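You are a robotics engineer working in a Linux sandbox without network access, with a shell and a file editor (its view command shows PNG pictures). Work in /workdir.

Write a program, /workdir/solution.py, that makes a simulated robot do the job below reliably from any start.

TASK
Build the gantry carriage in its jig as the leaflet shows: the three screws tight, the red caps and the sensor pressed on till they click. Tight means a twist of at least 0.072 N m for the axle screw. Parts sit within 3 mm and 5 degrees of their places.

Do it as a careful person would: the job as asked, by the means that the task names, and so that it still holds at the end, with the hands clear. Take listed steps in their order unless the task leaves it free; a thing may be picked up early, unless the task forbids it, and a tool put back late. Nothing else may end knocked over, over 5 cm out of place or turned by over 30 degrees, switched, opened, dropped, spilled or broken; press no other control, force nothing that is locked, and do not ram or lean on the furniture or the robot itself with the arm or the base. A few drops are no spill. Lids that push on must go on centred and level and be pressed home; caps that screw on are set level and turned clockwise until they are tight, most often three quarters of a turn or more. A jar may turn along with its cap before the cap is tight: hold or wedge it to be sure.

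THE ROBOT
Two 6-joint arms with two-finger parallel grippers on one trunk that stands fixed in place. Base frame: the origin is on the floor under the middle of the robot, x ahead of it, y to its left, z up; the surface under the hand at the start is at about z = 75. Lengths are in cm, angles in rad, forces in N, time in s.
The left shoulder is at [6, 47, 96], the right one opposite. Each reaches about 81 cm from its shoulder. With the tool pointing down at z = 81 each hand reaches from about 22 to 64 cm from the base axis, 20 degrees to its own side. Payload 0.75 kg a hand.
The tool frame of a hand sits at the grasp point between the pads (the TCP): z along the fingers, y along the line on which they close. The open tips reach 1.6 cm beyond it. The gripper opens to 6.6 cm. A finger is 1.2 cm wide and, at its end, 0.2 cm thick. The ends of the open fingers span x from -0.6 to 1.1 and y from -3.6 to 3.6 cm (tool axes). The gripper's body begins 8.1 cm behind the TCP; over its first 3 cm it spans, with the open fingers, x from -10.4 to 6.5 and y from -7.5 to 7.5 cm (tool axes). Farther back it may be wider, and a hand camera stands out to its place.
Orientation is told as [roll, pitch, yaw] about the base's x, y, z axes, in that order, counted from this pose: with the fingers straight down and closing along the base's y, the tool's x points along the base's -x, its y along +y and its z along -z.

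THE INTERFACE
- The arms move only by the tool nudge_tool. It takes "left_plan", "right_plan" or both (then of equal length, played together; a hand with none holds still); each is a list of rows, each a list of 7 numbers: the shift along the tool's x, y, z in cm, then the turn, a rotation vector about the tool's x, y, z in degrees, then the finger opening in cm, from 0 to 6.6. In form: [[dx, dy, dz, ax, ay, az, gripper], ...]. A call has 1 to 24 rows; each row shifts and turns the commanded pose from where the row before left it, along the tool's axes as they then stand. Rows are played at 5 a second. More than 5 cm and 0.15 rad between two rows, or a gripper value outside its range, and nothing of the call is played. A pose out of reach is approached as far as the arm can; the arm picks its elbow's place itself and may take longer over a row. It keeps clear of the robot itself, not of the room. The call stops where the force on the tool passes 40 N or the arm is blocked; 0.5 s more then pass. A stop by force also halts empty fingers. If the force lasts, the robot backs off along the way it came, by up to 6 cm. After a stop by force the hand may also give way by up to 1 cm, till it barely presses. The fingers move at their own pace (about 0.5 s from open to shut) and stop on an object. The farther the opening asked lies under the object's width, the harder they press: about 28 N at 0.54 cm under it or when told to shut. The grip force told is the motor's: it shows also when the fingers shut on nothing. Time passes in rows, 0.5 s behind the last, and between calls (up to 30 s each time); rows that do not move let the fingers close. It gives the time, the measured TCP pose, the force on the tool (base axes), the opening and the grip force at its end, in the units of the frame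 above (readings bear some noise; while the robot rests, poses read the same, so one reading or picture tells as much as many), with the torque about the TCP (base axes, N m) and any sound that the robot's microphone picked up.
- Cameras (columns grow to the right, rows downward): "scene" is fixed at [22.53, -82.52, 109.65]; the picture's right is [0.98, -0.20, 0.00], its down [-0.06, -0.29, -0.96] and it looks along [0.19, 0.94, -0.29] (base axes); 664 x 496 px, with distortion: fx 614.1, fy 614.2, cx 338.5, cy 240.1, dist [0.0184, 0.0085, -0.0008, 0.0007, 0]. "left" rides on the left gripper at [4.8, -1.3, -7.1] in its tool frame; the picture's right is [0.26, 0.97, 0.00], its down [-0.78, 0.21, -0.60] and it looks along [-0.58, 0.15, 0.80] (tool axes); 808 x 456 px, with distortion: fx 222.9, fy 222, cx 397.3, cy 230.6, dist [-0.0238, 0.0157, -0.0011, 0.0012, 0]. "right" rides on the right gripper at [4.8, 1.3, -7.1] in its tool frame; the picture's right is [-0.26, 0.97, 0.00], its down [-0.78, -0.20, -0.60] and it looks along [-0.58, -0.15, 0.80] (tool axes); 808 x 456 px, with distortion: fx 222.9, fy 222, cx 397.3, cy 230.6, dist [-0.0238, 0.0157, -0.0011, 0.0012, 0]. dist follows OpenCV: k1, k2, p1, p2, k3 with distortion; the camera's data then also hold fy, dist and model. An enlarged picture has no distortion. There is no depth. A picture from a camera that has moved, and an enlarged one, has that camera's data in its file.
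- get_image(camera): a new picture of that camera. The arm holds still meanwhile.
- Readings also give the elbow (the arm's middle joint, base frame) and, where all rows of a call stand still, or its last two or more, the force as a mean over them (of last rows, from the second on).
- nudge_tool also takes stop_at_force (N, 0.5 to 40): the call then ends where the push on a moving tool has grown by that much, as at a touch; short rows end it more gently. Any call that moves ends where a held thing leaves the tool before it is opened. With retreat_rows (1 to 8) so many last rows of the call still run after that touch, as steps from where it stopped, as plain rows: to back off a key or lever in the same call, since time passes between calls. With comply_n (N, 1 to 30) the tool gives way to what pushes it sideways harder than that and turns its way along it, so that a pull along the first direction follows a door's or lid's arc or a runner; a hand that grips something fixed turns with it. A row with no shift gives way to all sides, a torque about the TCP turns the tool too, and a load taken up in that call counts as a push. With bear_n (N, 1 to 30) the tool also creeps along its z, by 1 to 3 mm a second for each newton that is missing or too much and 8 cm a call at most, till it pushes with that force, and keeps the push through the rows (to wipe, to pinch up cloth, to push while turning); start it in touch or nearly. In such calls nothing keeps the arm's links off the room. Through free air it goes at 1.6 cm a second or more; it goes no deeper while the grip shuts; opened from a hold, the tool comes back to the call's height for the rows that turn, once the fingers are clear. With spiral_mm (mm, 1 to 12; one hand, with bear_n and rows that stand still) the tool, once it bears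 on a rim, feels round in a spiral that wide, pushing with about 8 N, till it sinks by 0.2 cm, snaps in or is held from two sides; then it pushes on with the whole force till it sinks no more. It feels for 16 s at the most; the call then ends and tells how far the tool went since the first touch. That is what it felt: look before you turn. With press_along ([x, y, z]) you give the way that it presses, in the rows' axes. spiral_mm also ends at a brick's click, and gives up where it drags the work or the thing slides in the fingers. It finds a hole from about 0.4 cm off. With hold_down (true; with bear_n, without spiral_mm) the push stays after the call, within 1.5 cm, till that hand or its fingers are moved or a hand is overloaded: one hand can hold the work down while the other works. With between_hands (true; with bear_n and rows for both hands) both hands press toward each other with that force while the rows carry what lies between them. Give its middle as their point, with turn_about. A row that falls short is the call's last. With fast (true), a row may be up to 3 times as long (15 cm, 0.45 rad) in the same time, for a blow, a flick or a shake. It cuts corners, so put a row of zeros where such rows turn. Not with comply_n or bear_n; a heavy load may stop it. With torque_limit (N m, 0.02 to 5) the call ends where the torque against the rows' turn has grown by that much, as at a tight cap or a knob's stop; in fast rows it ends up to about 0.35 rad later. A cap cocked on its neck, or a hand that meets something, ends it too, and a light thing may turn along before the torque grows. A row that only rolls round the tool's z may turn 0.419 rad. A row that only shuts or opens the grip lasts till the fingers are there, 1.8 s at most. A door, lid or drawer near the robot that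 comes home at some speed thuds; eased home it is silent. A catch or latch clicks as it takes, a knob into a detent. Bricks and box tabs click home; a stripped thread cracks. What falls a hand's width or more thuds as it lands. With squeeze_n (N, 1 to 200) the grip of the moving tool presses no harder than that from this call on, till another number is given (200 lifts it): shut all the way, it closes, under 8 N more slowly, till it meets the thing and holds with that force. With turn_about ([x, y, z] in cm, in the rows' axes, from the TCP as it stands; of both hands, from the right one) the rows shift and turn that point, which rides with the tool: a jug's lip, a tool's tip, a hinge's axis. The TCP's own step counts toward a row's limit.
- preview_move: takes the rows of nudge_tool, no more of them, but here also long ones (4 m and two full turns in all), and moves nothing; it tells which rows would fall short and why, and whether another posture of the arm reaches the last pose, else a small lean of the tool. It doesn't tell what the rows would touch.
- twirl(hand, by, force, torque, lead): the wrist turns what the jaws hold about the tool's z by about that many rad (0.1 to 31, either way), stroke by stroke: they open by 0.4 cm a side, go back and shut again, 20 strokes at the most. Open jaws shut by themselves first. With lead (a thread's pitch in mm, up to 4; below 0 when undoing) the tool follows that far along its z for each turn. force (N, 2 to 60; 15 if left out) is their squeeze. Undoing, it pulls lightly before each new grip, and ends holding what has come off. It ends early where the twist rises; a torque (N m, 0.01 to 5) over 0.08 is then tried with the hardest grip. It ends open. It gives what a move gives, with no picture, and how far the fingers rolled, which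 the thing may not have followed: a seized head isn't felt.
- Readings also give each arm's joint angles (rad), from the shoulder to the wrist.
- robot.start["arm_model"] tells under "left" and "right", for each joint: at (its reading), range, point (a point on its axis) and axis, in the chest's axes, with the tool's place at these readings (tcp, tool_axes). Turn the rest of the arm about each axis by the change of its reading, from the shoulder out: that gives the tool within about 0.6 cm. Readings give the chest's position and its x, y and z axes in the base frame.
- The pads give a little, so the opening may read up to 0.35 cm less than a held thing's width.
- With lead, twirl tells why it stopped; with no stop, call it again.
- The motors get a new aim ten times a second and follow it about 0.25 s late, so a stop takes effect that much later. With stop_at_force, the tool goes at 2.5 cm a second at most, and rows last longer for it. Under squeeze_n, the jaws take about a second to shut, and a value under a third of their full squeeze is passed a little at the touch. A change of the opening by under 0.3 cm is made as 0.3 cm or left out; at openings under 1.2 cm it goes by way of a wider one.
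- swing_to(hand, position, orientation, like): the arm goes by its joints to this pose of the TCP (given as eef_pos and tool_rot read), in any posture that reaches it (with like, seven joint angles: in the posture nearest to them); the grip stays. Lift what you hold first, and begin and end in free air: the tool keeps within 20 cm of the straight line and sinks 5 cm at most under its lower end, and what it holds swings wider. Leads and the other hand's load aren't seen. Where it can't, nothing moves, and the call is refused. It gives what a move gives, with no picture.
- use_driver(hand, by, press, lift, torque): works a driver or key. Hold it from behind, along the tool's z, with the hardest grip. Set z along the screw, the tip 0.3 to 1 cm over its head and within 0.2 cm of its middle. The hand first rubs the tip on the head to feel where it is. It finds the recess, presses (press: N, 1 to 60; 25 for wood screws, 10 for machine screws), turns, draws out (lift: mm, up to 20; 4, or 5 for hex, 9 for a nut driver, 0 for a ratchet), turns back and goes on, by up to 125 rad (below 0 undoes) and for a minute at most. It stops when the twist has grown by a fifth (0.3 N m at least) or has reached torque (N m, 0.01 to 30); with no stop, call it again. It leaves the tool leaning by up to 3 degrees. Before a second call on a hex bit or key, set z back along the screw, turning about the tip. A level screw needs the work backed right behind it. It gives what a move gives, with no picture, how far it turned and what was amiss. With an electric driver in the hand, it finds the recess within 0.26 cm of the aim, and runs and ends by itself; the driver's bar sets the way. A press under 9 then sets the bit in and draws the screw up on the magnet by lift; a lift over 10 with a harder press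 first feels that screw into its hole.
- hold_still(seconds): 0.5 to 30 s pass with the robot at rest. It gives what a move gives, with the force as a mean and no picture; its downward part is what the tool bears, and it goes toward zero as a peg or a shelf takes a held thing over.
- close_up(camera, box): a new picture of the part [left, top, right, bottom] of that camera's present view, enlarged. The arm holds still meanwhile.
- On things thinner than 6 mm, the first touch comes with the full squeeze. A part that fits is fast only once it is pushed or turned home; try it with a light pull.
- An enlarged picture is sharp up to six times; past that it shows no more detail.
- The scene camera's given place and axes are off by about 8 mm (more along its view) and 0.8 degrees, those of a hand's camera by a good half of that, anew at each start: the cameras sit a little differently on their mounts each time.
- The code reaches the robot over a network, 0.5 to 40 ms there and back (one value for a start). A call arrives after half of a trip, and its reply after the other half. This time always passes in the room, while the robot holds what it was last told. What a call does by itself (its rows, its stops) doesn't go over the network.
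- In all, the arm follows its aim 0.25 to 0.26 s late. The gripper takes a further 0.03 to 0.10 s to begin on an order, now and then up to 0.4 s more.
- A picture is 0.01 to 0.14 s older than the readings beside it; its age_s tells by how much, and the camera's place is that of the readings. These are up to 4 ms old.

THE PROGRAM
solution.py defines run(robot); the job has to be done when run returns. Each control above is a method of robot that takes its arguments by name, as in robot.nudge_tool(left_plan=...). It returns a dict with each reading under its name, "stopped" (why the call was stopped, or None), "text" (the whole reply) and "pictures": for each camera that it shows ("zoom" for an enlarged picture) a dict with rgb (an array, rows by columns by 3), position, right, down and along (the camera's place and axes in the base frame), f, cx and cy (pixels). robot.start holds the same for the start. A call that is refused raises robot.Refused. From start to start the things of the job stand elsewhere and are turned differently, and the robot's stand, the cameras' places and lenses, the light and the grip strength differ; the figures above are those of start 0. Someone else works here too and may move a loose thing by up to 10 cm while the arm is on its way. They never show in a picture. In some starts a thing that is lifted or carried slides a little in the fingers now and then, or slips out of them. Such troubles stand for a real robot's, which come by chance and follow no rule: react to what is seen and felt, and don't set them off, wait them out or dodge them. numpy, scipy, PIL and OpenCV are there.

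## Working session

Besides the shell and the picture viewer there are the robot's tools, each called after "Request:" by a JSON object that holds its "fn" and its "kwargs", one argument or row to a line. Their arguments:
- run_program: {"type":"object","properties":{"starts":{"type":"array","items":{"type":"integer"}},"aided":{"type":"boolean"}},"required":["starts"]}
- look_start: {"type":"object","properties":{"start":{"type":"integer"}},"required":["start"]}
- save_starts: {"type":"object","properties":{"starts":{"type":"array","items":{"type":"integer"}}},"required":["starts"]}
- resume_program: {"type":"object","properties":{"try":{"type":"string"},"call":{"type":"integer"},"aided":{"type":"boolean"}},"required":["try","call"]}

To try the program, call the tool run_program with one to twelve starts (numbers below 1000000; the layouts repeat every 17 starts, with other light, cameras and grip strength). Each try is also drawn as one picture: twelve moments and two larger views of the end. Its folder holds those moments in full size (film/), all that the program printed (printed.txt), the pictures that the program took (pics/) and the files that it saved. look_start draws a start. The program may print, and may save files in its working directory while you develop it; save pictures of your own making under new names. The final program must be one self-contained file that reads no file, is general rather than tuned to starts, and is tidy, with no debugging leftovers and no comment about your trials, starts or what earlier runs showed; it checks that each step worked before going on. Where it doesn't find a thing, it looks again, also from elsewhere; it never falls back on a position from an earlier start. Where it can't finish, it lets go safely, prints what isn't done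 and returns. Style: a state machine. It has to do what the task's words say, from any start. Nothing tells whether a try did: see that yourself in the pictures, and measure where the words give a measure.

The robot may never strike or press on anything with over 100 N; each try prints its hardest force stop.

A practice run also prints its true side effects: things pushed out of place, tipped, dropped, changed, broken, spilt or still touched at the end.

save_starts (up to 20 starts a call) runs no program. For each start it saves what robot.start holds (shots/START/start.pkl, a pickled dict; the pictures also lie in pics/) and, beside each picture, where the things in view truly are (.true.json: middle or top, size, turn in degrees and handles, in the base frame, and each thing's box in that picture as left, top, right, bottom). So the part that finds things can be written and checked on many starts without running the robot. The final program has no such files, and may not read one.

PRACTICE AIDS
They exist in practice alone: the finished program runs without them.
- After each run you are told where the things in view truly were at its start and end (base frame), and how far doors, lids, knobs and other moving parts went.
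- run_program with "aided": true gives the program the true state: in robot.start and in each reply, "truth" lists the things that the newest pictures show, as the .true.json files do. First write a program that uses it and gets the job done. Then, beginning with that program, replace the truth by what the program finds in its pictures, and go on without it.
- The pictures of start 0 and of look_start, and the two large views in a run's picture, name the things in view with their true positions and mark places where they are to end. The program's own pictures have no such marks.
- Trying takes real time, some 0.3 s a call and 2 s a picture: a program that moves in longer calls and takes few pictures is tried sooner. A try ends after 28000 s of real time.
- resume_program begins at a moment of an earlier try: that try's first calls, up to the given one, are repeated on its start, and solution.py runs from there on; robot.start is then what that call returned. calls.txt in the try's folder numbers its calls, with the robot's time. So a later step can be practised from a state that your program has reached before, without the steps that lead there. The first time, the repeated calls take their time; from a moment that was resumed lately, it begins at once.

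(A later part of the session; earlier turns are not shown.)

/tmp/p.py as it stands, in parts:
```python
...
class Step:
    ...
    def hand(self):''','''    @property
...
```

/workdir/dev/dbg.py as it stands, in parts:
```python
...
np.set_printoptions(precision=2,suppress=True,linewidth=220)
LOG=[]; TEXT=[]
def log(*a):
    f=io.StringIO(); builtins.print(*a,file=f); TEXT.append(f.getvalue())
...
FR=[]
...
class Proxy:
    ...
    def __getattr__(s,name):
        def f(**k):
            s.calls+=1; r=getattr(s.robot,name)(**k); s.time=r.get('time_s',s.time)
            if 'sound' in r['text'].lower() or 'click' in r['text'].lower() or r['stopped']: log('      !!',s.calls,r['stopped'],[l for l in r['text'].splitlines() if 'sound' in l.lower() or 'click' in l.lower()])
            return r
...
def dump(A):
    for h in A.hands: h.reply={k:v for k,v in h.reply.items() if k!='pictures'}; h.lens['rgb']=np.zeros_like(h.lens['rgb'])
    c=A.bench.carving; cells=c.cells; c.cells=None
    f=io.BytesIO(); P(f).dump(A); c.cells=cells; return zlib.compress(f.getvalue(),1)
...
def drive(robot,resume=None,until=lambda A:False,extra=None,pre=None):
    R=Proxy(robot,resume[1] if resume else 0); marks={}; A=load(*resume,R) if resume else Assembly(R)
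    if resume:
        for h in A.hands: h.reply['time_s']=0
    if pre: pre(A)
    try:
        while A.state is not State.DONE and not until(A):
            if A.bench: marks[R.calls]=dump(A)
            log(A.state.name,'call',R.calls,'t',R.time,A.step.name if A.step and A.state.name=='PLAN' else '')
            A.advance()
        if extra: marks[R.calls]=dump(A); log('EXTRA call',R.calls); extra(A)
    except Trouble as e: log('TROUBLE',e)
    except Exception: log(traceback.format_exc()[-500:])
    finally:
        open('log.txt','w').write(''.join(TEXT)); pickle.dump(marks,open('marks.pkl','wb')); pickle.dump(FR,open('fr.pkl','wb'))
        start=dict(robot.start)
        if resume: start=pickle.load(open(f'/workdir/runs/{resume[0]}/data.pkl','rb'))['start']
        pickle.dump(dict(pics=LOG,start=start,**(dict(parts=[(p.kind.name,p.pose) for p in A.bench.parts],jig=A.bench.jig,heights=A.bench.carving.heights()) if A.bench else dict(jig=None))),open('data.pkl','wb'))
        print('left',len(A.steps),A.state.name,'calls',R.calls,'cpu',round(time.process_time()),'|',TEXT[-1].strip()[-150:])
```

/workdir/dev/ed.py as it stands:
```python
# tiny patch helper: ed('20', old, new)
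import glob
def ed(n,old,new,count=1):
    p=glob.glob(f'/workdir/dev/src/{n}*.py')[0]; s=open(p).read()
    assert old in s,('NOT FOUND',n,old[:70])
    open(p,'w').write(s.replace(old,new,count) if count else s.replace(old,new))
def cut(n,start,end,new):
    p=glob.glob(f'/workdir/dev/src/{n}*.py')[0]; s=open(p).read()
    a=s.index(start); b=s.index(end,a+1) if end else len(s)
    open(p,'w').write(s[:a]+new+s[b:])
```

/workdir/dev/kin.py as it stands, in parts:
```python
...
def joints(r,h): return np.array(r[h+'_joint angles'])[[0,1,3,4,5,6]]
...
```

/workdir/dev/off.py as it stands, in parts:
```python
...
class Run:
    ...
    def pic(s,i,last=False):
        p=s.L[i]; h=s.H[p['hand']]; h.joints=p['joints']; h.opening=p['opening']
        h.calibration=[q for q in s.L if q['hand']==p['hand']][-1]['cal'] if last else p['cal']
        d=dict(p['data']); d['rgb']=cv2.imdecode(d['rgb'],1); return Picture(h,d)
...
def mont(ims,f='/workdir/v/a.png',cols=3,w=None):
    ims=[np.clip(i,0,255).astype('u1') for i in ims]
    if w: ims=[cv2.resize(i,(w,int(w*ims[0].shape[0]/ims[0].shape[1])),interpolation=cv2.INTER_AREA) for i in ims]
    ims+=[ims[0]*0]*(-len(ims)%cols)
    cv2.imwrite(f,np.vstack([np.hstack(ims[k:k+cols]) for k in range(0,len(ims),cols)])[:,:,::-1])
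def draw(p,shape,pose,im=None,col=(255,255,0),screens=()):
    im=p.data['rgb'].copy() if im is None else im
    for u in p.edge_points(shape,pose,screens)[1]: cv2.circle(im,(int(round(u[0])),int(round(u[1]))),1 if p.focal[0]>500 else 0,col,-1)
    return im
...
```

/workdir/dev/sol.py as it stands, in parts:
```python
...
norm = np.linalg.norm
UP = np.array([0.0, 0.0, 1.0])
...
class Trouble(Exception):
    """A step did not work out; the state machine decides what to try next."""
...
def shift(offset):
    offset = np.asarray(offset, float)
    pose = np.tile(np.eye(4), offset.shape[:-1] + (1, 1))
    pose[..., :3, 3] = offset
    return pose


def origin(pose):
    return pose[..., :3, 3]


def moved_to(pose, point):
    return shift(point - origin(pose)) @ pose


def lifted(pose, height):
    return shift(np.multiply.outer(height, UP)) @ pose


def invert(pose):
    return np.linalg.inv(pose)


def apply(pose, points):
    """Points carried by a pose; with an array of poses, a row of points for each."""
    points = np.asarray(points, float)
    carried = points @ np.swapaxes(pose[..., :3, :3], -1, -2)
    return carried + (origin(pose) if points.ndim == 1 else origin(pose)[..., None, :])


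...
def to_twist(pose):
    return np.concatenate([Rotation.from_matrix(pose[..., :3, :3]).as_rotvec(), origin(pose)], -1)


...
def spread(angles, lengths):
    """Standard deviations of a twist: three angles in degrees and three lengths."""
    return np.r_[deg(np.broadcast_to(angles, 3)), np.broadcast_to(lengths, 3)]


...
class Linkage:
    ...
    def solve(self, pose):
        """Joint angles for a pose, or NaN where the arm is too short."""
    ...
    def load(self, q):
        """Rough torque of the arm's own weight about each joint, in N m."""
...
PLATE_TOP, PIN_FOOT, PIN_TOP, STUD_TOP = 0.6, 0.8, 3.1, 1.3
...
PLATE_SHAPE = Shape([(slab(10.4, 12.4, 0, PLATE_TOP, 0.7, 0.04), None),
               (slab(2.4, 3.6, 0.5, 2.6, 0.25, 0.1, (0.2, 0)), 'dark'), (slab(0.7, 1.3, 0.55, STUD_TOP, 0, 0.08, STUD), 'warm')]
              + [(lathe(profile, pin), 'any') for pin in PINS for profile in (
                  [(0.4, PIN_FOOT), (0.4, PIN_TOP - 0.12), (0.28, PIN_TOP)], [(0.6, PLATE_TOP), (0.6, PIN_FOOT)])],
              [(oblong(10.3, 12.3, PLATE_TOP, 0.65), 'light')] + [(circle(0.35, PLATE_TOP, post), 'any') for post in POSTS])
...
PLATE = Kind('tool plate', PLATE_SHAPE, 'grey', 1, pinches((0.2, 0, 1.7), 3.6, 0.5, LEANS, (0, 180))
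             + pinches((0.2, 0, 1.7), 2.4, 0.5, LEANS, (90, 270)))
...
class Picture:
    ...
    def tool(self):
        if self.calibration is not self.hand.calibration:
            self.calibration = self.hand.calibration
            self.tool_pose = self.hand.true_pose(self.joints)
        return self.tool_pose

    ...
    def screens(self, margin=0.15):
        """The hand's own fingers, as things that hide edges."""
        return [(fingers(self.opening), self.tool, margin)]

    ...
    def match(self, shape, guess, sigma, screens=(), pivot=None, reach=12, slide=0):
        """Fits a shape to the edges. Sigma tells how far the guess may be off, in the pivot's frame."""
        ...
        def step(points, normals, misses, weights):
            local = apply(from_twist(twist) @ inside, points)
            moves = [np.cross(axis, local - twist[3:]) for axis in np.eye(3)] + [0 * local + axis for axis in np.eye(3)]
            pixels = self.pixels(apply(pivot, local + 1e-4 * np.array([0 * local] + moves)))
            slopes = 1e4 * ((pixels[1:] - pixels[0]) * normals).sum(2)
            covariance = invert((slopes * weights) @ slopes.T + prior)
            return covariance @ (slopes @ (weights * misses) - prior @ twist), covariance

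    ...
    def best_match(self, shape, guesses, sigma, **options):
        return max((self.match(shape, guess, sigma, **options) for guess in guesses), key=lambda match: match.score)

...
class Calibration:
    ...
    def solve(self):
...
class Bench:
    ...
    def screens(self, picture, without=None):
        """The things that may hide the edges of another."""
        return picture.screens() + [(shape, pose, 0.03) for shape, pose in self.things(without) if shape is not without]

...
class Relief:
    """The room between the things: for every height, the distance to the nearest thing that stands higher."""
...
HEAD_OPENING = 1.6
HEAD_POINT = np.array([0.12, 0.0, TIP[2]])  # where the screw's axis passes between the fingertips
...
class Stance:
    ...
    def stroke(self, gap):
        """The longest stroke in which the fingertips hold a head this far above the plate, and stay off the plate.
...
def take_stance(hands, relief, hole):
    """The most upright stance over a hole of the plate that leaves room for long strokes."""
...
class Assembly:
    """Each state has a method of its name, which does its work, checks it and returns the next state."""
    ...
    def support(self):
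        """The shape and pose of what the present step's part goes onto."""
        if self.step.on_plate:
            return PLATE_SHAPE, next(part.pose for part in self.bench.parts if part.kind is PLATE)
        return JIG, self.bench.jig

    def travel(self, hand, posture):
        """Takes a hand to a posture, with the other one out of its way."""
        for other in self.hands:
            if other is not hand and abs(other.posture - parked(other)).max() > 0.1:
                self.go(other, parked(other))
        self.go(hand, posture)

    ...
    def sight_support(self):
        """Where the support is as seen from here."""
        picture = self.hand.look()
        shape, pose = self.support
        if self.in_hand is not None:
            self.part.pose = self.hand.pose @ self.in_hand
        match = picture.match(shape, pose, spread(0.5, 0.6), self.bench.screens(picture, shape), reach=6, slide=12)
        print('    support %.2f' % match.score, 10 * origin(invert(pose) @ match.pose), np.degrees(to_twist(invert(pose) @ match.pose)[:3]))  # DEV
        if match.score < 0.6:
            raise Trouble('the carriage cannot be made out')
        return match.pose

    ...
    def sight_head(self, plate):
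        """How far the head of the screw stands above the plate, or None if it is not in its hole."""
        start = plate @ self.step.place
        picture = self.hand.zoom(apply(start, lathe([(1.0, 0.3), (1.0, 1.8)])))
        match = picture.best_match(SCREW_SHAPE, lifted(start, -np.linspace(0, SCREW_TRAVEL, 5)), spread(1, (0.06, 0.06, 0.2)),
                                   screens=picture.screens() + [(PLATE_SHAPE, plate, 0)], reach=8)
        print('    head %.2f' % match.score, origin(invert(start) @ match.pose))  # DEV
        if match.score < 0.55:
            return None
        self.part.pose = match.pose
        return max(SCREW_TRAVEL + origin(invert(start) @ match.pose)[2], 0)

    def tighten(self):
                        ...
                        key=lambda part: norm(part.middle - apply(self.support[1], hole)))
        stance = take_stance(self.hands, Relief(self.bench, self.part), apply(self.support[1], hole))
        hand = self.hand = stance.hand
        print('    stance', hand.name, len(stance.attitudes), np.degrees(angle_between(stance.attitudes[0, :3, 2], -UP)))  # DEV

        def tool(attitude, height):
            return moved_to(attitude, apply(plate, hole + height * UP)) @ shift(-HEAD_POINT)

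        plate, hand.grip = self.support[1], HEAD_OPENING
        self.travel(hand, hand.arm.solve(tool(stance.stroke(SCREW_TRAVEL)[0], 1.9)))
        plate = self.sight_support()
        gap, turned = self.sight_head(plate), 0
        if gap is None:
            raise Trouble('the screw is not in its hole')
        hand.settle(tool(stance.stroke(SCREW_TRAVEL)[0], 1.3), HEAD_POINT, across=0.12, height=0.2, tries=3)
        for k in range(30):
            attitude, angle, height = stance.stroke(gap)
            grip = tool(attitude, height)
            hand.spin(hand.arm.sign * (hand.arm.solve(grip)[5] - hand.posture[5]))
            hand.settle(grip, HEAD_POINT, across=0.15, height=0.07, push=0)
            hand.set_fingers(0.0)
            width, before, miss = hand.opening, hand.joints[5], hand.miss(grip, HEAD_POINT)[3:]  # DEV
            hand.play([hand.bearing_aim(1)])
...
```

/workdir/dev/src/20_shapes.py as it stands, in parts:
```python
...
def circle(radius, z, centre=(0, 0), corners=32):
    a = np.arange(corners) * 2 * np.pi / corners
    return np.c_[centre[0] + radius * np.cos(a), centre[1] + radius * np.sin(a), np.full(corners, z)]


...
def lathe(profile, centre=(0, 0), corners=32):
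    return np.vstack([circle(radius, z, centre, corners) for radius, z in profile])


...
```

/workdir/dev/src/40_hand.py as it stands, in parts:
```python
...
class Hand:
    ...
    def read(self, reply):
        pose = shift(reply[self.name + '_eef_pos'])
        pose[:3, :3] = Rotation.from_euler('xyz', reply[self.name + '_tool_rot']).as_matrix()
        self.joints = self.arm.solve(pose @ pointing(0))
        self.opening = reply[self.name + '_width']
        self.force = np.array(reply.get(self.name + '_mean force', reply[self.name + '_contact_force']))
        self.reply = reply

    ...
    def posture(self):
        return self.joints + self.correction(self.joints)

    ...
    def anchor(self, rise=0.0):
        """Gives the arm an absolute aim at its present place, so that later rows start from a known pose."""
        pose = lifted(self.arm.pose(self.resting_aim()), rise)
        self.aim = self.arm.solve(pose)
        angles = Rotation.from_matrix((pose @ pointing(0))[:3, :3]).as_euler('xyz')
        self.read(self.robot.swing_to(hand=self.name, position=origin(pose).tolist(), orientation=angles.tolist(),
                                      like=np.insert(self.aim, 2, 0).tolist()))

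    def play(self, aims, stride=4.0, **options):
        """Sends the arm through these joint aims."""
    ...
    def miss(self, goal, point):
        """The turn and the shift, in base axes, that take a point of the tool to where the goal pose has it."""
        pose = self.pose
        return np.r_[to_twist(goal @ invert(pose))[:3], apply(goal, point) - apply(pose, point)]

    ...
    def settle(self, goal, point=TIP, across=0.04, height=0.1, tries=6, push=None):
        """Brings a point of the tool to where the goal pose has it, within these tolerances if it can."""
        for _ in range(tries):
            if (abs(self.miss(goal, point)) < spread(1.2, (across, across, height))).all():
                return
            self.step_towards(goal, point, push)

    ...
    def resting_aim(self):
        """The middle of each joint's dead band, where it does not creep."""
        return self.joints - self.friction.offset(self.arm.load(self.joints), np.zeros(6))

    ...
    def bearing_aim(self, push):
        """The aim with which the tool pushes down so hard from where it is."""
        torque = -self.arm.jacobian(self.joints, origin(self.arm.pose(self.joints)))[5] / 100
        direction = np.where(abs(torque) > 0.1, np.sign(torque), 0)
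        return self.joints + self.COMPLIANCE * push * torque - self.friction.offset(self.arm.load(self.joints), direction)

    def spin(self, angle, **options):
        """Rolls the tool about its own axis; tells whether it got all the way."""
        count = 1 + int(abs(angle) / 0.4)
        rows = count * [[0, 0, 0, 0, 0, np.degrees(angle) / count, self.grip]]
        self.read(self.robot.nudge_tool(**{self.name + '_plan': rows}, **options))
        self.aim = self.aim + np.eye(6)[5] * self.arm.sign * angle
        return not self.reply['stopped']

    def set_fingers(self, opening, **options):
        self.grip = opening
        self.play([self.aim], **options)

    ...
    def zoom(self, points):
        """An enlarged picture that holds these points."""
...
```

View /workdir/v/a.png

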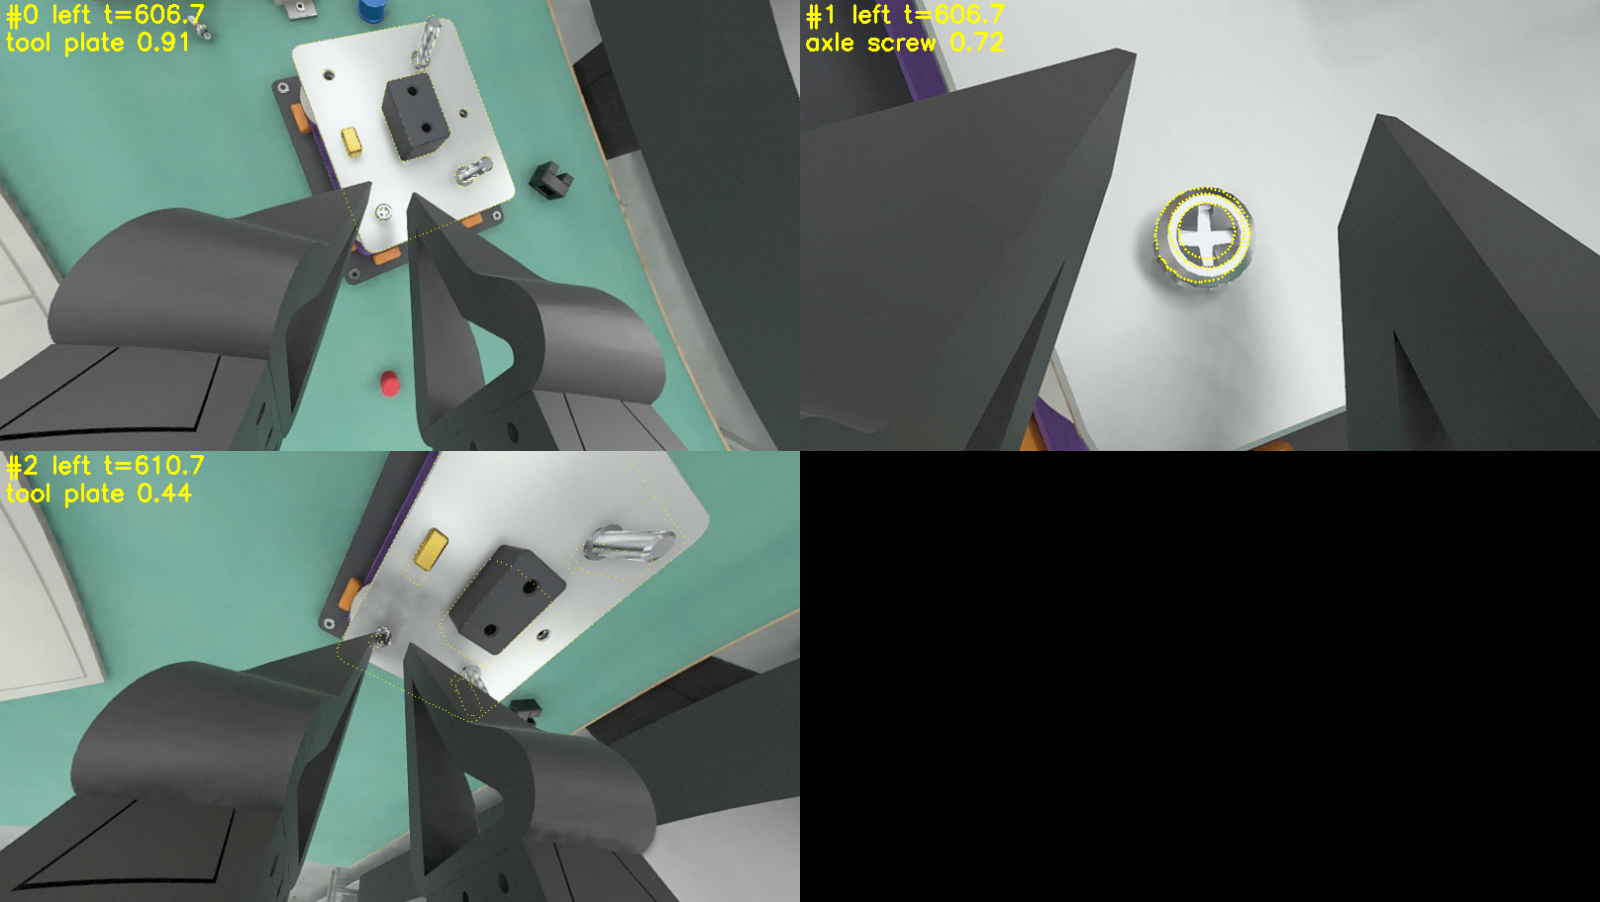

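```bash
cd /workdir && cat > dev/t22.py <<'E'
from off import *
R=Run('032_start0')
pl=[p for n,p in R.D['parts'] if n=='tool plate'][0]
ims=[]
for i in (0,2):
    p=R.pic(i); print(p.joints, p.hand.calibration*100)
    for sl in (12,25,40):
        m=p.match(PLATE_SHAPE,pl,spread(0.5,0.6),p.screens(),reach=6,slide=sl)
        print(sl,round(m.score,2),10*origin(invert(pl)@m.pose),np.degrees(to_twist(invert(pl)@m.pose)[:3]))
    ims.append(draw(p,PLATE_SHAPE,pl,draw(p,PLATE_SHAPE,m.pose),(255,0,0)))
mont(ims,cols=2)
E
cd dev && python3 t22.py
```

```text
[0.6  0.88 1.08 0.73 1.29 1.37] [-0.07 -1.47  0.87  1.57 -1.25 -2.82 -0.    0.04  0.01 -0.01 -0.02 -0.    0.97 -0.21  0.   27.93 -7.57 12.67]
12 0.9 [ 1.43 -1.88  3.03] [-0.01 -0.17 -0.07]
25 0.9 [ 1.43 -1.88  3.03] [-0.01 -0.17 -0.07]
40 0.9 [ 1.43 -1.88  3.03] [-0.01 -0.17 -0.07]
[ 0.85  0.87  0.94 -0.02  1.34  2.74] [-0.07 -1.47  0.87  1.57 -1.25 -2.82 -0.    0.04  0.01 -0.01 -0.02 -0.    0.97 -0.21  0.   27.93 -7.57 12.67]
12 0.47 [1.67 3.51 2.97] [ 0.08 -0.44 -0.36]
25 0.47 [1.67 3.51 2.97] [ 0.08 -0.44 -0.36]
40 0.48 [1.68 3.51 2.97] [ 0.08 -0.44 -0.36]
```

View /workdir/v/a.png

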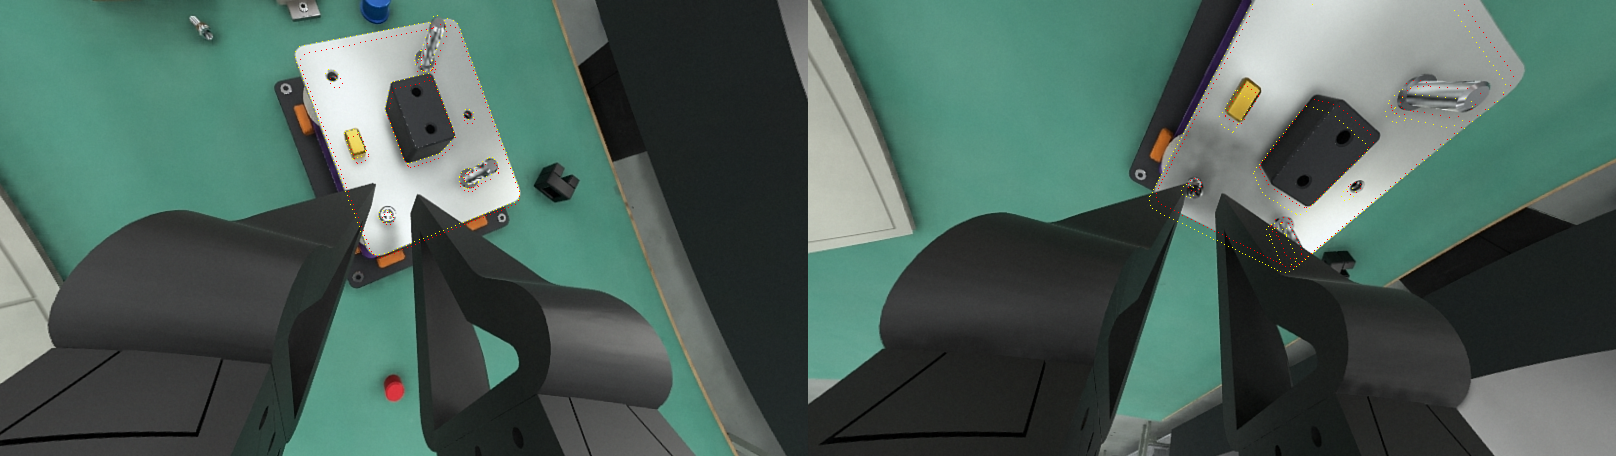

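```bash
cd /workdir && python3 - <<'E'
import sys; sys.path.insert(0,'/workdir/dev')
from ed import *
ed('90',"""        match = picture.match(shape, pose, spread(0.5, 0.6), self.bench.screens(picture, shape), reach=6, slide=12)
""","""        options = dict(sigma=spread(0.5, 0.6), screens=self.bench.screens(picture, shape), reach=6)
        match = picture.match(shape, pose, slide=12, **options)
        if match.score < 0.8:
            guesses = [match.pose, *shift(np.vstack([circle(0.35, 0, corners=6), circle(0.7, 0, corners=8)])) @ pose]
            match = picture.best_match(shape, guesses, **options)
""")
E
dev/rs 032_start0 556 "A.state.name=='FINISH'" "[setattr(p,'pose',lifted(p.pose,0.3)) for p in A.bench.parts if p.kind is PLATE]"
```

```text
(no output)
```

Request:
{"fn": "resume_program", "kwargs": {
  "try": "032_start0",
  "call": 556
}}

```text
start 0: the program ran to its end; ended at 611 s after 4 calls; force stops 0; side effects: none; picture: runs/033_start0/film.png
truly, at the start (base frame, cm): round spacer middle [55.0, -5.9, 75.5], turned -25.0 degrees; round spacer middle [23.6, 1.4, 75.5], turned 62.0 degrees; hexagon spacer middle [45.6, 23.1, 75.5], turned 127.0 degrees; round spacer middle [52.0, 10.8, 75.5], turned 9.0 degrees; round spacer middle [37.6, 21.7, 75.5], turned -128.0 degrees; hexagon spacer middle [37.7, 13.6, 75.5], turned -111.0 degrees; guide wheel middle [56.5, -0.2, 75.5], turned 72.0 degrees; guide wheel middle [54.5, 32.7, 75.5], turned 161.0 degrees; guide wheel middle [34.5, 42.1, 75.5], turned 52.0 degrees; tool plate middle [28.4, 22.1, 76.6], turned -91.0 degrees; belt idler middle [32.5, -26.4, 75.7], turned -123.0 degrees; belt idler middle [36.9, -11.9, 75.7], turned 161.0 degrees; axle screw middle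 [49.8, -12.3, 75.3], turned -17.0 degrees; axle screw middle [31.9, -10.8, 75.3], turned 104.0 degrees; axle screw middle [27.5, -23.8, 75.3], turned -41.0 degrees; idler cap middle [46.5, 17.0, 75.5], turned 5.0 degrees
truly, at the end (base frame, cm): round spacer middle [43.2, -3.5, 79.0], turned -27.0 degrees; round spacer middle [43.2, -3.5, 76.9], turned -84.0 degrees; hexagon spacer middle [35.9, 0.8, 76.9], turned 30.0 degrees; guide wheel middle [35.9, 0.8, 77.9], turned -7.0 degrees; guide wheel middle [43.1, -3.5, 77.9], turned -114.0 degrees; guide wheel middle [43.2, 5.0, 77.9], turned 129.0 degrees; tool plate middle [39.6, 0.8, 81.0], turned -90.0 degrees; belt idler middle [32.5, -26.4, 75.7], turned -123.0 degrees; belt idler middle [36.9, -11.9, 75.7], turned 161.0 degrees; axle screw middle [49.8, -12.3, 75.3], turned -17.0 degrees; axle screw middle [43.1, 5.0, 80.3], turned 74.0 degrees; axle screw middle [27.5, -23.8, 75.3], turned -41.0 degrees; idler cap middle [46.5, 17.0, 75.5], turned 5.0 degrees; idler cap middle [35.0, -35.3, 75.5], turned 151.0 degrees; home sensor middle [26.7, 7.2, 75.8], turned -54.0 degrees; axle plate middle [39.5, 0.8, 77.7], turned -90.0 degrees
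truly, parts that move: way bar (green end pushed in: it drives in; red: o slides from -5 (shut) to 5 (open) mm: 5 at the start, 5 to 5 on the way, 5 at the end
left 1 TIGHTEN calls 560 cpu 1 | TROUBLE the screw is not in its hole
```

```bash
cd /workdir; dev/lg 033_start0
```

```text
TIGHTEN call 556 t 0 
 stance left 55 8.069144556158099e-15
 support 0.85 [ 1.64 -1.55 -0.38] [ 0.1 -0.25 -0.24] #0
 head 0.51 [-0.03 0.01 -0.1 ] #1
TROUBLE the screw is not in its hole
```

```bash
cd /workdir && python3 dev/off.py 033_start0 "0:2" 2 800 0.7
```

```text
(no output)
```

View /workdir/v/a.png

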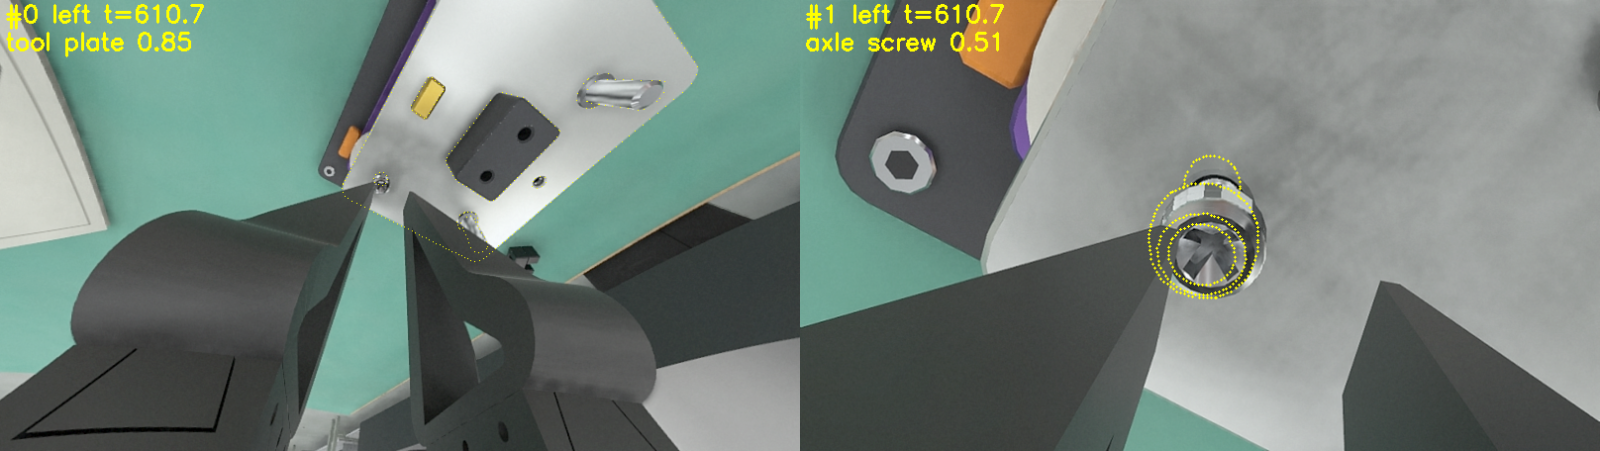

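```bash
cd /workdir && python3 - <<'E'
import sys; sys.path.insert(0,'/workdir/dev')
from ed import *
ed('90',"""        plate, hand.grip = self.support[1], HEAD_OPENING
        self.travel(hand, hand.arm.solve(tool(stance.stroke(SCREW_TRAVEL)[0], 1.9)))
        plate = self.sight_support()
        gap, turned = self.sight_head(plate), 0
        if gap is None:
            raise Trouble('the screw is not in its hole')
""","""        plate, hand.grip = self.support[1], 2.6
        self.travel(hand, hand.arm.solve(tool(stance.attitudes[len(stance.attitudes) // 2], 3.0)))
        plate = self.sight_support()
        gap, turned = self.sight_head(plate), 0
        if gap is None:
            raise Trouble('the screw is not in its hole')
        hand.grip = HEAD_OPENING
""")
ed('90',"hand.settle(tool(stance.stroke(SCREW_TRAVEL)[0], 1.3), HEAD_POINT,","hand.settle(tool(stance.attitudes[len(stance.attitudes) // 2], 1.3), HEAD_POINT,")
ed('90',"spread(1, (0.06, 0.06, 0.2)),","spread(1, (0.06, 0.06, 0.2)), slide=10,")
E
dev/rs 032_start0 556 "A.state.name=='FINISH'" "[setattr(p,'pose',lifted(p.pose,0.3)) for p in A.bench.parts if p.kind is PLATE]"
```

```text
(no output)
```

Request:
{"fn": "resume_program", "kwargs": {
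  "try": "032_start0",
  "call": 556
}}

```text
start 0: the program ran to its end; ended at 849 s after 167 calls; force stops 0; side effects: none; picture: runs/034_start0/film.png
truly, at the start (base frame, cm): round spacer middle [55.0, -5.9, 75.5], turned -25.0 degrees; round spacer middle [23.6, 1.4, 75.5], turned 62.0 degrees; hexagon spacer middle [45.6, 23.1, 75.5], turned 127.0 degrees; round spacer middle [52.0, 10.8, 75.5], turned 9.0 degrees; round spacer middle [37.6, 21.7, 75.5], turned -128.0 degrees; hexagon spacer middle [37.7, 13.6, 75.5], turned -111.0 degrees; guide wheel middle [56.5, -0.2, 75.5], turned 72.0 degrees; guide wheel middle [54.5, 32.7, 75.5], turned 161.0 degrees; guide wheel middle [34.5, 42.1, 75.5], turned 52.0 degrees; tool plate middle [28.4, 22.1, 76.6], turned -91.0 degrees; belt idler middle [32.5, -26.4, 75.7], turned -123.0 degrees; belt idler middle [36.9, -11.9, 75.7], turned 161.0 degrees; axle screw middle [49.8, -12.3, 75.3], turned -17.0 degrees; axle screw middle [31.9, -10.8, 75.3], turned 104.0 degrees; axle screw middle [27.5, -23.8, 75.3], turned -41.0 degrees; idler cap middle [46.5, 17.0, 75.5], turned 5.0 degrees
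truly, at the end (base frame, cm): round spacer middle [43.1, -3.4, 79.0], turned -29.0 degrees; round spacer middle [43.1, -3.4, 76.9], turned -84.0 degrees; hexagon spacer middle [35.9, 0.8, 76.9], turned 30.0 degrees; guide wheel middle [35.9, 0.8, 77.9], turned -8.0 degrees; guide wheel middle [43.1, -3.4, 77.9], turned -114.0 degrees; guide wheel middle [43.1, 5.0, 77.9], turned 127.0 degrees; tool plate middle [39.5, 0.8, 81.1], turned -90.0 degrees; belt idler middle [32.5, -26.4, 75.7], turned -123.0 degrees; belt idler middle [36.9, -11.9, 75.7], turned 161.0 degrees; axle screw middle [49.8, -12.3, 75.3], turned -17.0 degrees; axle screw middle [43.1, 5.0, 79.8], turned 36.0 degrees; axle screw middle [27.5, -23.8, 75.3], turned -41.0 degrees; idler cap middle [46.5, 17.0, 75.5], turned 5.0 degrees; idler cap middle [35.0, -35.3, 75.5], turned 151.0 degrees; home sensor middle [26.7, 7.2, 75.8], turned -54.0 degrees; axle plate middle [39.5, 0.8, 77.7], turned -90.0 degrees
truly, parts that move: way bar (green end pushed in: it drives in; red: o slides from -5 (shut) to 5 (open) mm: 5 at the start, 5 to 5 on the way, 5 at the end; electric cross screwdriver shaft turns from 0 (shut) to 360 (open) degrees: -0 at the start, -0 to -0 on the way, -0 at the end
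left 0 FINISH calls 723 cpu 3 | NEXT_STEP call 723 t 849.5
```

```bash
cd /workdir; dev/lg 034_start0
```

```text
TIGHTEN call 556 t 0 
 stance left 55 8.069144556158099e-15
 support 0.85 [ 0.74 -0.83 -0.88] [ 0.04 0.02 -0.05] #0
 head 0.85 [-0.08 0.06 -0.01] #1
 stroke gap 0.59 h 0.39 [ 0.36 0.77 -0.85] 0.79 0.79 5.39 True 0.06 3.0 [ 0.12 -0.44 -0.14]
 stroke gap 0.52 h 0.32 [-0.12 0.33 0.38] 0.78 0.78 5.38 True 0.07 5.7 [-0.67 -0.34 1.39]
 stroke gap 0.45 h 0.25 [-0.49 0.4 -0.17] 0.79 0.79 5.38 True 0.09 5.6 [-0.93 -0.33 0.13]
 head 0.94 [ 0.08 0.01 -0.22] #2
 stroke gap 0.38 h 0.18 [-0.08 -0.65 -0.54] 0.79 0.79 5.38 True 0.11 6.8 [-0.17 -0.81 0.34]
 stroke gap 0.31 h 0.11 [0.56 0.42 0.29] 0.8 0.8 5.38 True 0.03 3.1 [-0.44 -0.07 1.19]
 stroke gap 0.24 h 0.10 [-0.07 0.4 0.68] 0.79 0.79 5.39 True 0.08 8.4 [-0.85 -0.41 1.18]
 head 0.93 [ 0.09 0.04 -0.41] #3
 stroke gap 0.17 h 0.10 [ 0.38 -0.29 0.48] 0.79 0.79 5.39 True 0.1 4.9 [ 0.19 -0.56 1.27]
 stroke gap 0.11 h 0.10 [-0.24 0.45 0.57] 0.74 0.74 5.38 True 0.16 4.3 [-0.5 -0.49 0.18]
 !! 623 stopped in row 11 (left hand): the held thing left the tool; the commanded pose is now the measured one []
 stroke gap 0.04 h 0.10 [-0.34 0.88 -0.54] 0.76 0.0 4.04 False -0.09 2.3 [-3.66 -7.49 1.09]
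 head 0.96 [ 0.01 0.02 -0.51] #4
 !! 636 stopped in row 14 (left hand): the held thing left the tool; the commanded pose is now the measured one []
 stroke gap 0.00 h 0.10 [ 0.54 -0.1 -0.15] 0.76 0.0 5.39 False -0.02 2.9 [-5.73 -4.49 1.15]
 !! 637 stopped (left hand): the held thing left the tool; the commanded pose is now the measured one []
 head 0.00 [0. 0. 0.] #5
 !! 646 stopped in row 14 (left hand): the held thing left the tool; the commanded pose is now the measured one []
 stroke gap 0.00 h 0.10 [ 0.28 -0.91 -0.04] 0.76 0.0 5.40 False -0.04 2.1 [-7.7 1.36 0.23]
 head 0.91 [-0.01 0.02 -0.51] #6
 stroke gap 0.00 h 0.10 [-2.14 -1.14 -2.63] 0.0 0.0 5.38 True 0.09 3.9 [-4.12 -2.83 -2.93]
 head 0.88 [ 0.01 -0.03 -0.57] #7
 stroke gap 0.00 h 0.10 [-2.03 -1.76 -2.96] 0.0 0.0 5.39 True 0.08 4.5 [-3.77 -4.18 -2.84]
 !! 682 stopped in row 14 (left hand): the held thing left the tool; the commanded pose is now the measured one []
 stroke gap 0.00 h 0.10 [ 0.94 -0.65 -0.03] 0.74 0.0 5.40 False 0.01 0.2 [-5.77 -4.52 0.77]
 head 0.00 [0. 0. 0.] #8
 !! 695 stopped in row 13 (left hand): the held thing left the tool; the commanded pose is now the measured one []
 stroke gap 0.00 h 0.10 [ 0.45 -0.67 0.35] 0.74 0.0 4.79 False -0.03 2.8 [-6.81 -9.21 1.09]
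 head 0.82 [ 0.01 0.07 -0.51] #9
 stroke gap 0.00 h 0.10 [-2.5 -2.3 -2.74] 0.0 0.0 5.39 True 0.09 5.4 [-3.52 -3.1 -2.74]
 !! 719 stopped in row 12 (left hand): the held thing left the tool; the commanded pose is now the measured one []
 stroke gap 0.00 h 0.10 [-0.01 -0.32 -1.01] 0.74 0.0 4.52 False -0.05 3.4 [-4.5 -6.89 1.2 ]
 head 0.84 [ 0.03 0.01 -0.52] #10
```

```bash
cd /workdir && for r in runs/02* runs/03*; do echo $r $(stat -c '%w' $r | cut -c12-19) $(stat -c '%y' $r/film.png | cut -c12-19) $(stat -c '%y' $r/log.txt | cut -c12-19) $(tail -1 $r/calls.txt | cut -c1-60); done; ls runs/034_start0; nproc; ls -la --time-style=full-iso runs/034_start0/pics | head -30
```

```text
runs/020_start0 00:35:25 00:00:00 00:37:50 362 340.3 s swing_to
runs/021_start0 00:40:34 00:00:00 00:43:30 340 369.4 s nudge_tool
runs/022_start0 00:44:17 00:00:00 00:47:04 357 388.2 s close_up
runs/023_start0 00:50:40 00:00:00 00:55:52 545 594.8 s nudge_tool
runs/024_start0 00:59:09 00:00:00 01:00:04 84 92.9 s nudge_tool
runs/025_start0 01:00:25 00:00:00 01:04:41 511 556.7 s close_up
runs/026_start0 01:07:25 00:00:00 01:08:53 543 588.2 s nudge_tool
runs/027_start1 01:09:58 00:00:00 01:23:33 511 587.7 s close_up
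runs/027_start2 01:09:59 00:00:00 01:18:58 478 504.7 s nudge_tool
runs/027_start3 01:09:59 00:00:00 01:16:23 357 371.1 s nudge_tool
runs/028_start0 01:25:14 00:00:00 01:26:50 556 606.8 s close_up
runs/029_start0 01:27:54 00:00:00 01:35:58 577 748.3 s close_up
runs/030_start0 01:37:59 00:00:00 01:41:27 643 731.8 s nudge_tool
runs/031_start0 01:42:31 00:00:00 01:44:14 588 649.3 s close_up
runs/032_start0 01:47:22 00:00:00 01:47:28 559 610.7 s get_image
runs/033_start0 01:50:06 00:00:00 01:50:12 560 610.8 s close_up
runs/034_start0 01:51:08 00:00:00 02:03:43 723 849.5 s nudge_tool
calls.txt
data.pkl
film
film.png
fr.pkl
log.txt
marks.pkl
pics
printed.txt
solution.py
2
total 5064
drwxr-xr-x 2 agent agent   4096 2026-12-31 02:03:42.846813896 +0000 .
drwxr-xr-x 4 agent agent   4096 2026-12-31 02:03:59.016561858 +0000 ..
-rw-r--r-- 1 agent agent    197 1970-01-01 00:00:00.000000000 +0000 614_zoom.json
-rw-r--r-- 1 agent agent 425599 1970-01-01 00:00:00.000000000 +0000 614_zoom.png
-rw-r--r-- 1 agent agent    272 1970-01-01 00:00:00.000000000 +0000 617_left.json
-rw-r--r-- 1 agent agent 462251 1970-01-01 00:00:00.000000000 +0000 617_left.png
-rw-r--r-- 1 agent agent    194 1970-01-01 00:00:00.000000000 +0000 618_zoom.json
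-rw-r--r-- 1 agent agent 433673 1970-01-01 00:00:00.000000000 +0000 618_zoom.png
-rw-r--r-- 1 agent agent    193 1970-01-01 00:00:00.000000000 +0000 642_zoom.json
-rw-r--r-- 1 agent agent 420591 1970-01-01 00:00:00.000000000 +0000 642_zoom.png
-rw-r--r-- 1 agent agent    198 1970-01-01 00:00:00.000000000 +0000 663_zoom.json
-rw-r--r-- 1 agent agent 424054 1970-01-01 00:00:00.000000000 +0000 663_zoom.png
-rw-r--r-- 1 agent agent    198 1970-01-01 00:00:00.000000000 +0000 687_zoom.json
-rw-r--r-- 1 agent agent 425377 1970-01-01 00:00:00.000000000 +0000 687_zoom.png
-rw-r--r-- 1 agent agent    198 1970-01-01 00:00:00.000000000 +0000 700_zoom.json
-rw-r--r-- 1 agent agent 414473 1970-01-01 00:00:00.000000000 +0000 700_zoom.png
-rw-r--r-- 1 agent agent    198 1970-01-01 00:00:00.000000000 +0000 711_zoom.json
-rw-r--r-- 1 agent agent 421251 1970-01-01 00:00:00.000000000 +0000 711_zoom.png
-rw-r--r-- 1 agent agent    198 1970-01-01 00:00:00.000000000 +0000 723_zoom.json
-rw-r--r-- 1 agent agent 422849 1970-01-01 00:00:00.000000000 +0000 723_zoom.png
-rw-r--r-- 1 agent agent    198 1970-01-01 00:00:00.000000000 +0000 748_zoom.json
-rw-r--r-- 1 agent agent 414989 1970-01-01 00:00:00.000000000 +0000 748_zoom.png
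-rw-r--r-- 1 agent agent    196 1970-01-01 00:00:00.000000000 +0000 761_zoom.json
-rw-r--r-- 1 agent agent 424650 1970-01-01 00:00:00.000000000 +0000 761_zoom.png
-rw-r--r-- 1 agent agent    199 1970-01-01 00:00:00.000000000 +0000 786_zoom.json
-rw-r--r-- 1 agent agent 421547 1970-01-01 00:00:00.000000000 +0000 786_zoom.png
```

```bash
cd /workdir && python3 dev/off.py 034_start0 "2,3,4,6,7,10" 3 600 0.8
```

```text
(no output)
```

View /workdir/v/a.png

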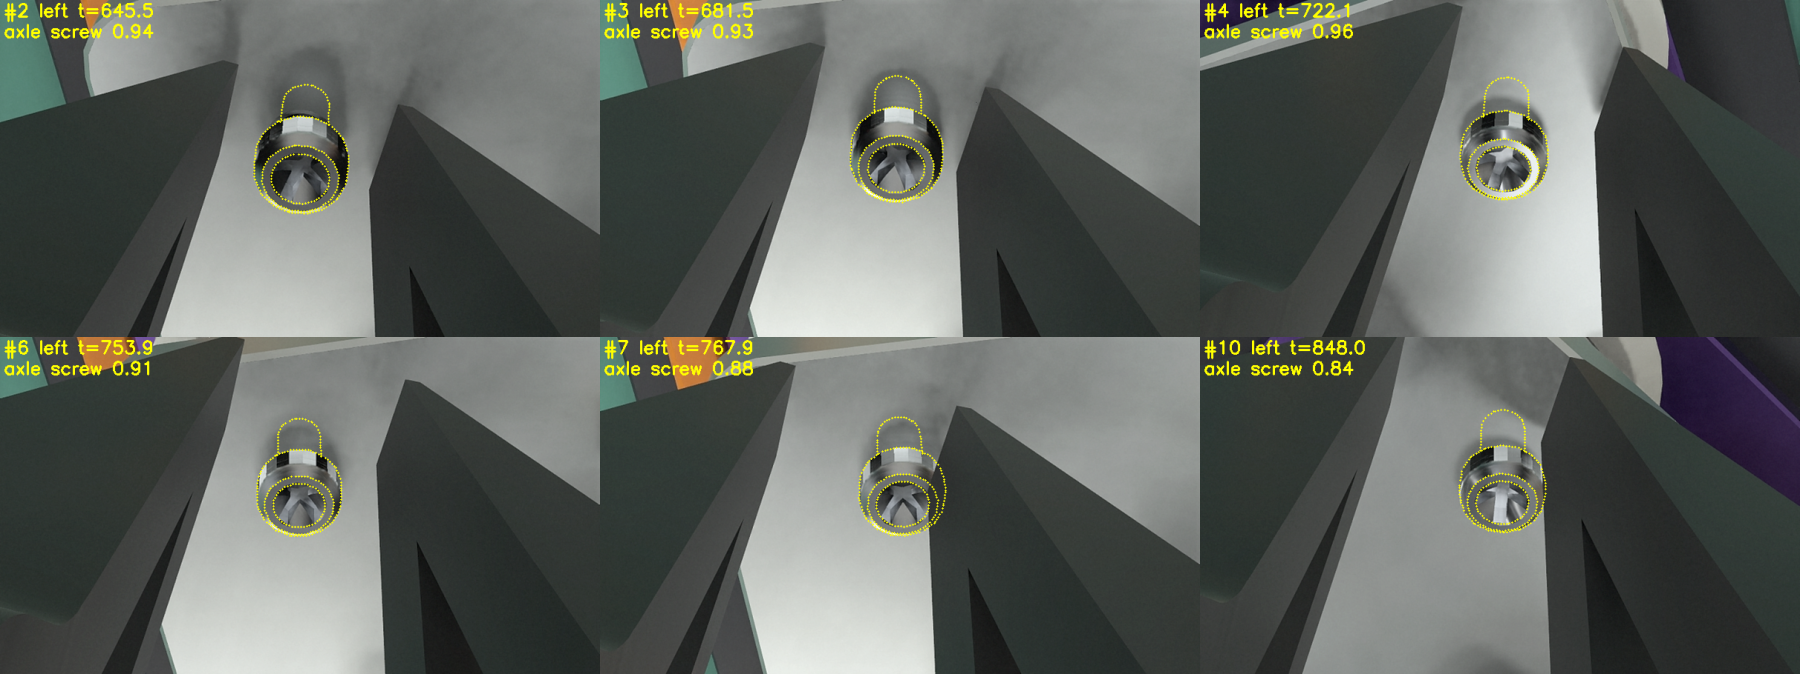

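```bash
cd /workdir && sed -n '595,626p' runs/034_start0/calls.txt | cut -c1-100 | tr '\n' ';'; python3 - <<'E'
import pickle
D=pickle.load(open('/workdir/runs/034_start0/data.pkl','rb'))
print([ (p['time']) for p in D['pics']])
print({k:(v if k not in('pictures','arm_model','text') else '..') for k,v in D['start'].items()})
E
```

```text
595 668.3 s nudge_tool;596 669.6 s nudge_tool;597 672.9 s nudge_tool;598 673.6 s nudge_tool;599 674.5 s nudge_tool;600 675.2 s nudge_tool;601 680.3 s nudge_tool;602 681.5 s nudge_tool;603 681.5 s close_up;604 685.0 s nudge_tool;605 685.7 s nudge_tool;606 686.6 s nudge_tool;607 687.3 s nudge_tool;608 693.1 s nudge_tool;609 694.4 s nudge_tool;610 697.8 s nudge_tool;611 698.5 s nudge_tool;612 699.2 s nudge_tool;613 699.9 s nudge_tool;614 700.6 s nudge_tool;615 701.4 s nudge_tool;616 702.3 s nudge_tool;617 703.0 s nudge_tool;618 709.1 s nudge_tool;619 710.4 s nudge_tool;620 713.7 s nudge_tool;621 714.6 s nudge_tool;622 715.3 s nudge_tool;623 720.0 s nudge_tool;624 720.7 s swing_to;625 722.1 s nudge_tool;626 722.1 s close_up;[612.2, 612.2, 645.5, 681.5, 722.1, 738.8, 753.9, 767.9, 800.1, 817.2, 848.0]
{'stopped': None, 'text': '..', 'time_s': 0.0, 'left_eef_pos': [32.88, 13.03, 101.99], 'left_tool_rot': [0.017, 0.012, -0.004], 'left_contact_force': [-0.5, 0.3, -0.4], 'left_ft_torque': [0.03, -0.01, 0.03], 'left_width': 6.6, 'left_grip_force': 0.1, 'left_joint angles': [0.901, 0.272, 0.0, 1.344, 0.0, 1.546, 0.897], 'left_elbow': [14.62, 36.21, 123.29], 'right_eef_pos': [33.02, -12.52, 104.47], 'right_tool_rot': [-0.019, 0.014, 0.003], 'right_contact_force': [0.8, -1.0, -0.8], 'right_ft_torque': [0.01, 0.04, 0.01], 'right_width': 6.6, 'right_grip_force': 0.0, 'right_joint angles': [0.906, 0.291, 0.0, 1.232, 0.0, 1.642, 0.901], 'right_elbow':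 [14.8, -35.71, 123.0], 'chest position': [0.01, 0.01, 96.01], 'chest axes': [[1.0, 0.0, 0.0], [0.0, 1.0, 0.0], [0.0, 0.0, 1.0]], 'pictures': '..', 'arm_model': '..'}
```

```bash
cd /workdir && python3 - <<'E'
s=open('dev/dbg.py').read()
s=s.replace("""            s.calls+=1; r=getattr(s.robot,name)(**k); s.time=r.get('time_s',s.time)
""","""            s.calls+=1; t0=time.time(); r=getattr(s.robot,name)(**k); WALL.append((s.calls,name,r.get('time_s',s.time)-s.time,time.time()-t0)); s.time=r.get('time_s',s.time)
""")
s=s.replace("FR=[]\n","FR=[]; WALL=[]\n")
s=s.replace("pickle.dump(FR,open('fr.pkl','wb'))","pickle.dump(FR,open('fr.pkl','wb')); pickle.dump(WALL,open('wall.pkl','wb'))")
s=s.replace("""    R=Proxy(robot,resume[1] if resume else 0); marks={}; A=load(*resume,R) if resume else Assembly(R)
""","""    R=Proxy(robot,resume[-1] if resume else 0); marks={}; A=load(*resume[:2],R) if resume else Assembly(R)
    if resume and len(resume)>2:
        for h in A.hands: h.read(robot.start); h.aim=h.resting_aim()
""")
s=s.replace("log(A.state.name,'call',R.calls,'t',R.time,","log(A.state.name,'call',R.calls,'t',R.time,'w',round(time.time()-T0),")
s=s.replace("LOG=[]; TEXT=[]","LOG=[]; TEXT=[]; T0=time.time()")
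s=s.replace("'cpu',round(time.process_time()),","'cpu',round(time.process_time()),'wall',round(time.time()-T0),")
open('dev/dbg.py','w').write(s)
E
cat > solution.py <<'E'
import sys; sys.path.insert(0,'/workdir/dev')
from dbg import *
def exp(A):
    [setattr(p,'pose',lifted(p.pose,0.3)) for p in A.bench.parts if p.kind is PLATE]
    hole = A.step.place[:3, 3] + PLATE_TOP * UP
    A.part = min((part for part in A.bench.parts if part.fitted), key=lambda part: norm(part.middle - apply(A.support[1], hole)))
    st = take_stance(A.hands, Relief(A.bench, A.part), apply(A.support[1], hole)); h=A.hand=st.hand
    plate=A.support[1]@shift([0.074,-0.083,-0.088]); h.grip=HEAD_OPENING
    h.anchor()
    def tool(att,height): return moved_to(att, apply(plate, hole + height * UP)) @ shift(-HEAD_POINT)
    def tq(n=3):
        v=[h.reply['left_ft_torque'][2]]
        for _ in range(n): h.read(h.robot.hold_still(seconds=0.5)); v.append(h.reply['left_ft_torque'][2])
        return v
    for rep,(height,limits) in enumerate(((0.08,[0.05]*7),(0.03,[0.06,0.07,0.08,0.09,0.1]))):
        grip=tool(st.attitudes[0],height)
        h.spin(h.arm.sign * (h.arm.solve(grip)[5] - h.posture[5]))
        h.settle(grip, HEAD_POINT, across=0.1, height=0.06, push=0)
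        h.set_fingers(0.0); h.play([h.bearing_aim(1)])
        log('grip',h.opening,h.reply['left_grip_force'],10*h.miss(grip,HEAD_POINT)[3:])
        for lim in limits:
            b=h.joints[5]; free=h.spin(0.75,torque_limit=lim)
            if lim==limits[0] and rep==0 and not free: log(h.reply['text'])
            if not free: h.aim=h.joints
            log('lim',lim,free,'%.3f'%(h.joints[5]-b),h.opening,10*h.miss(grip,HEAD_POINT)[3:],h.force,tq(2))
            h.zoom(apply(plate@A.step.place, lathe([(1.0, 0.3), (1.0, 1.8)])))
            if h.opening<0.3: break
        log(h.reply['text'])
        h.grip=HEAD_OPENING; h.set_fingers(HEAD_OPENING); h.anchor()
def run(robot): drive(robot,('034_start0',556,609),until=lambda A:True,extra=exp)
E
(for i in $(seq 60); do sleep 5; ps -eo pcpu,rss,comm --sort=-pcpu | sed -n 2,3p | tr '\n' ' '; echo; done > /tmp/load.txt &)
```

```text
(no output)
```

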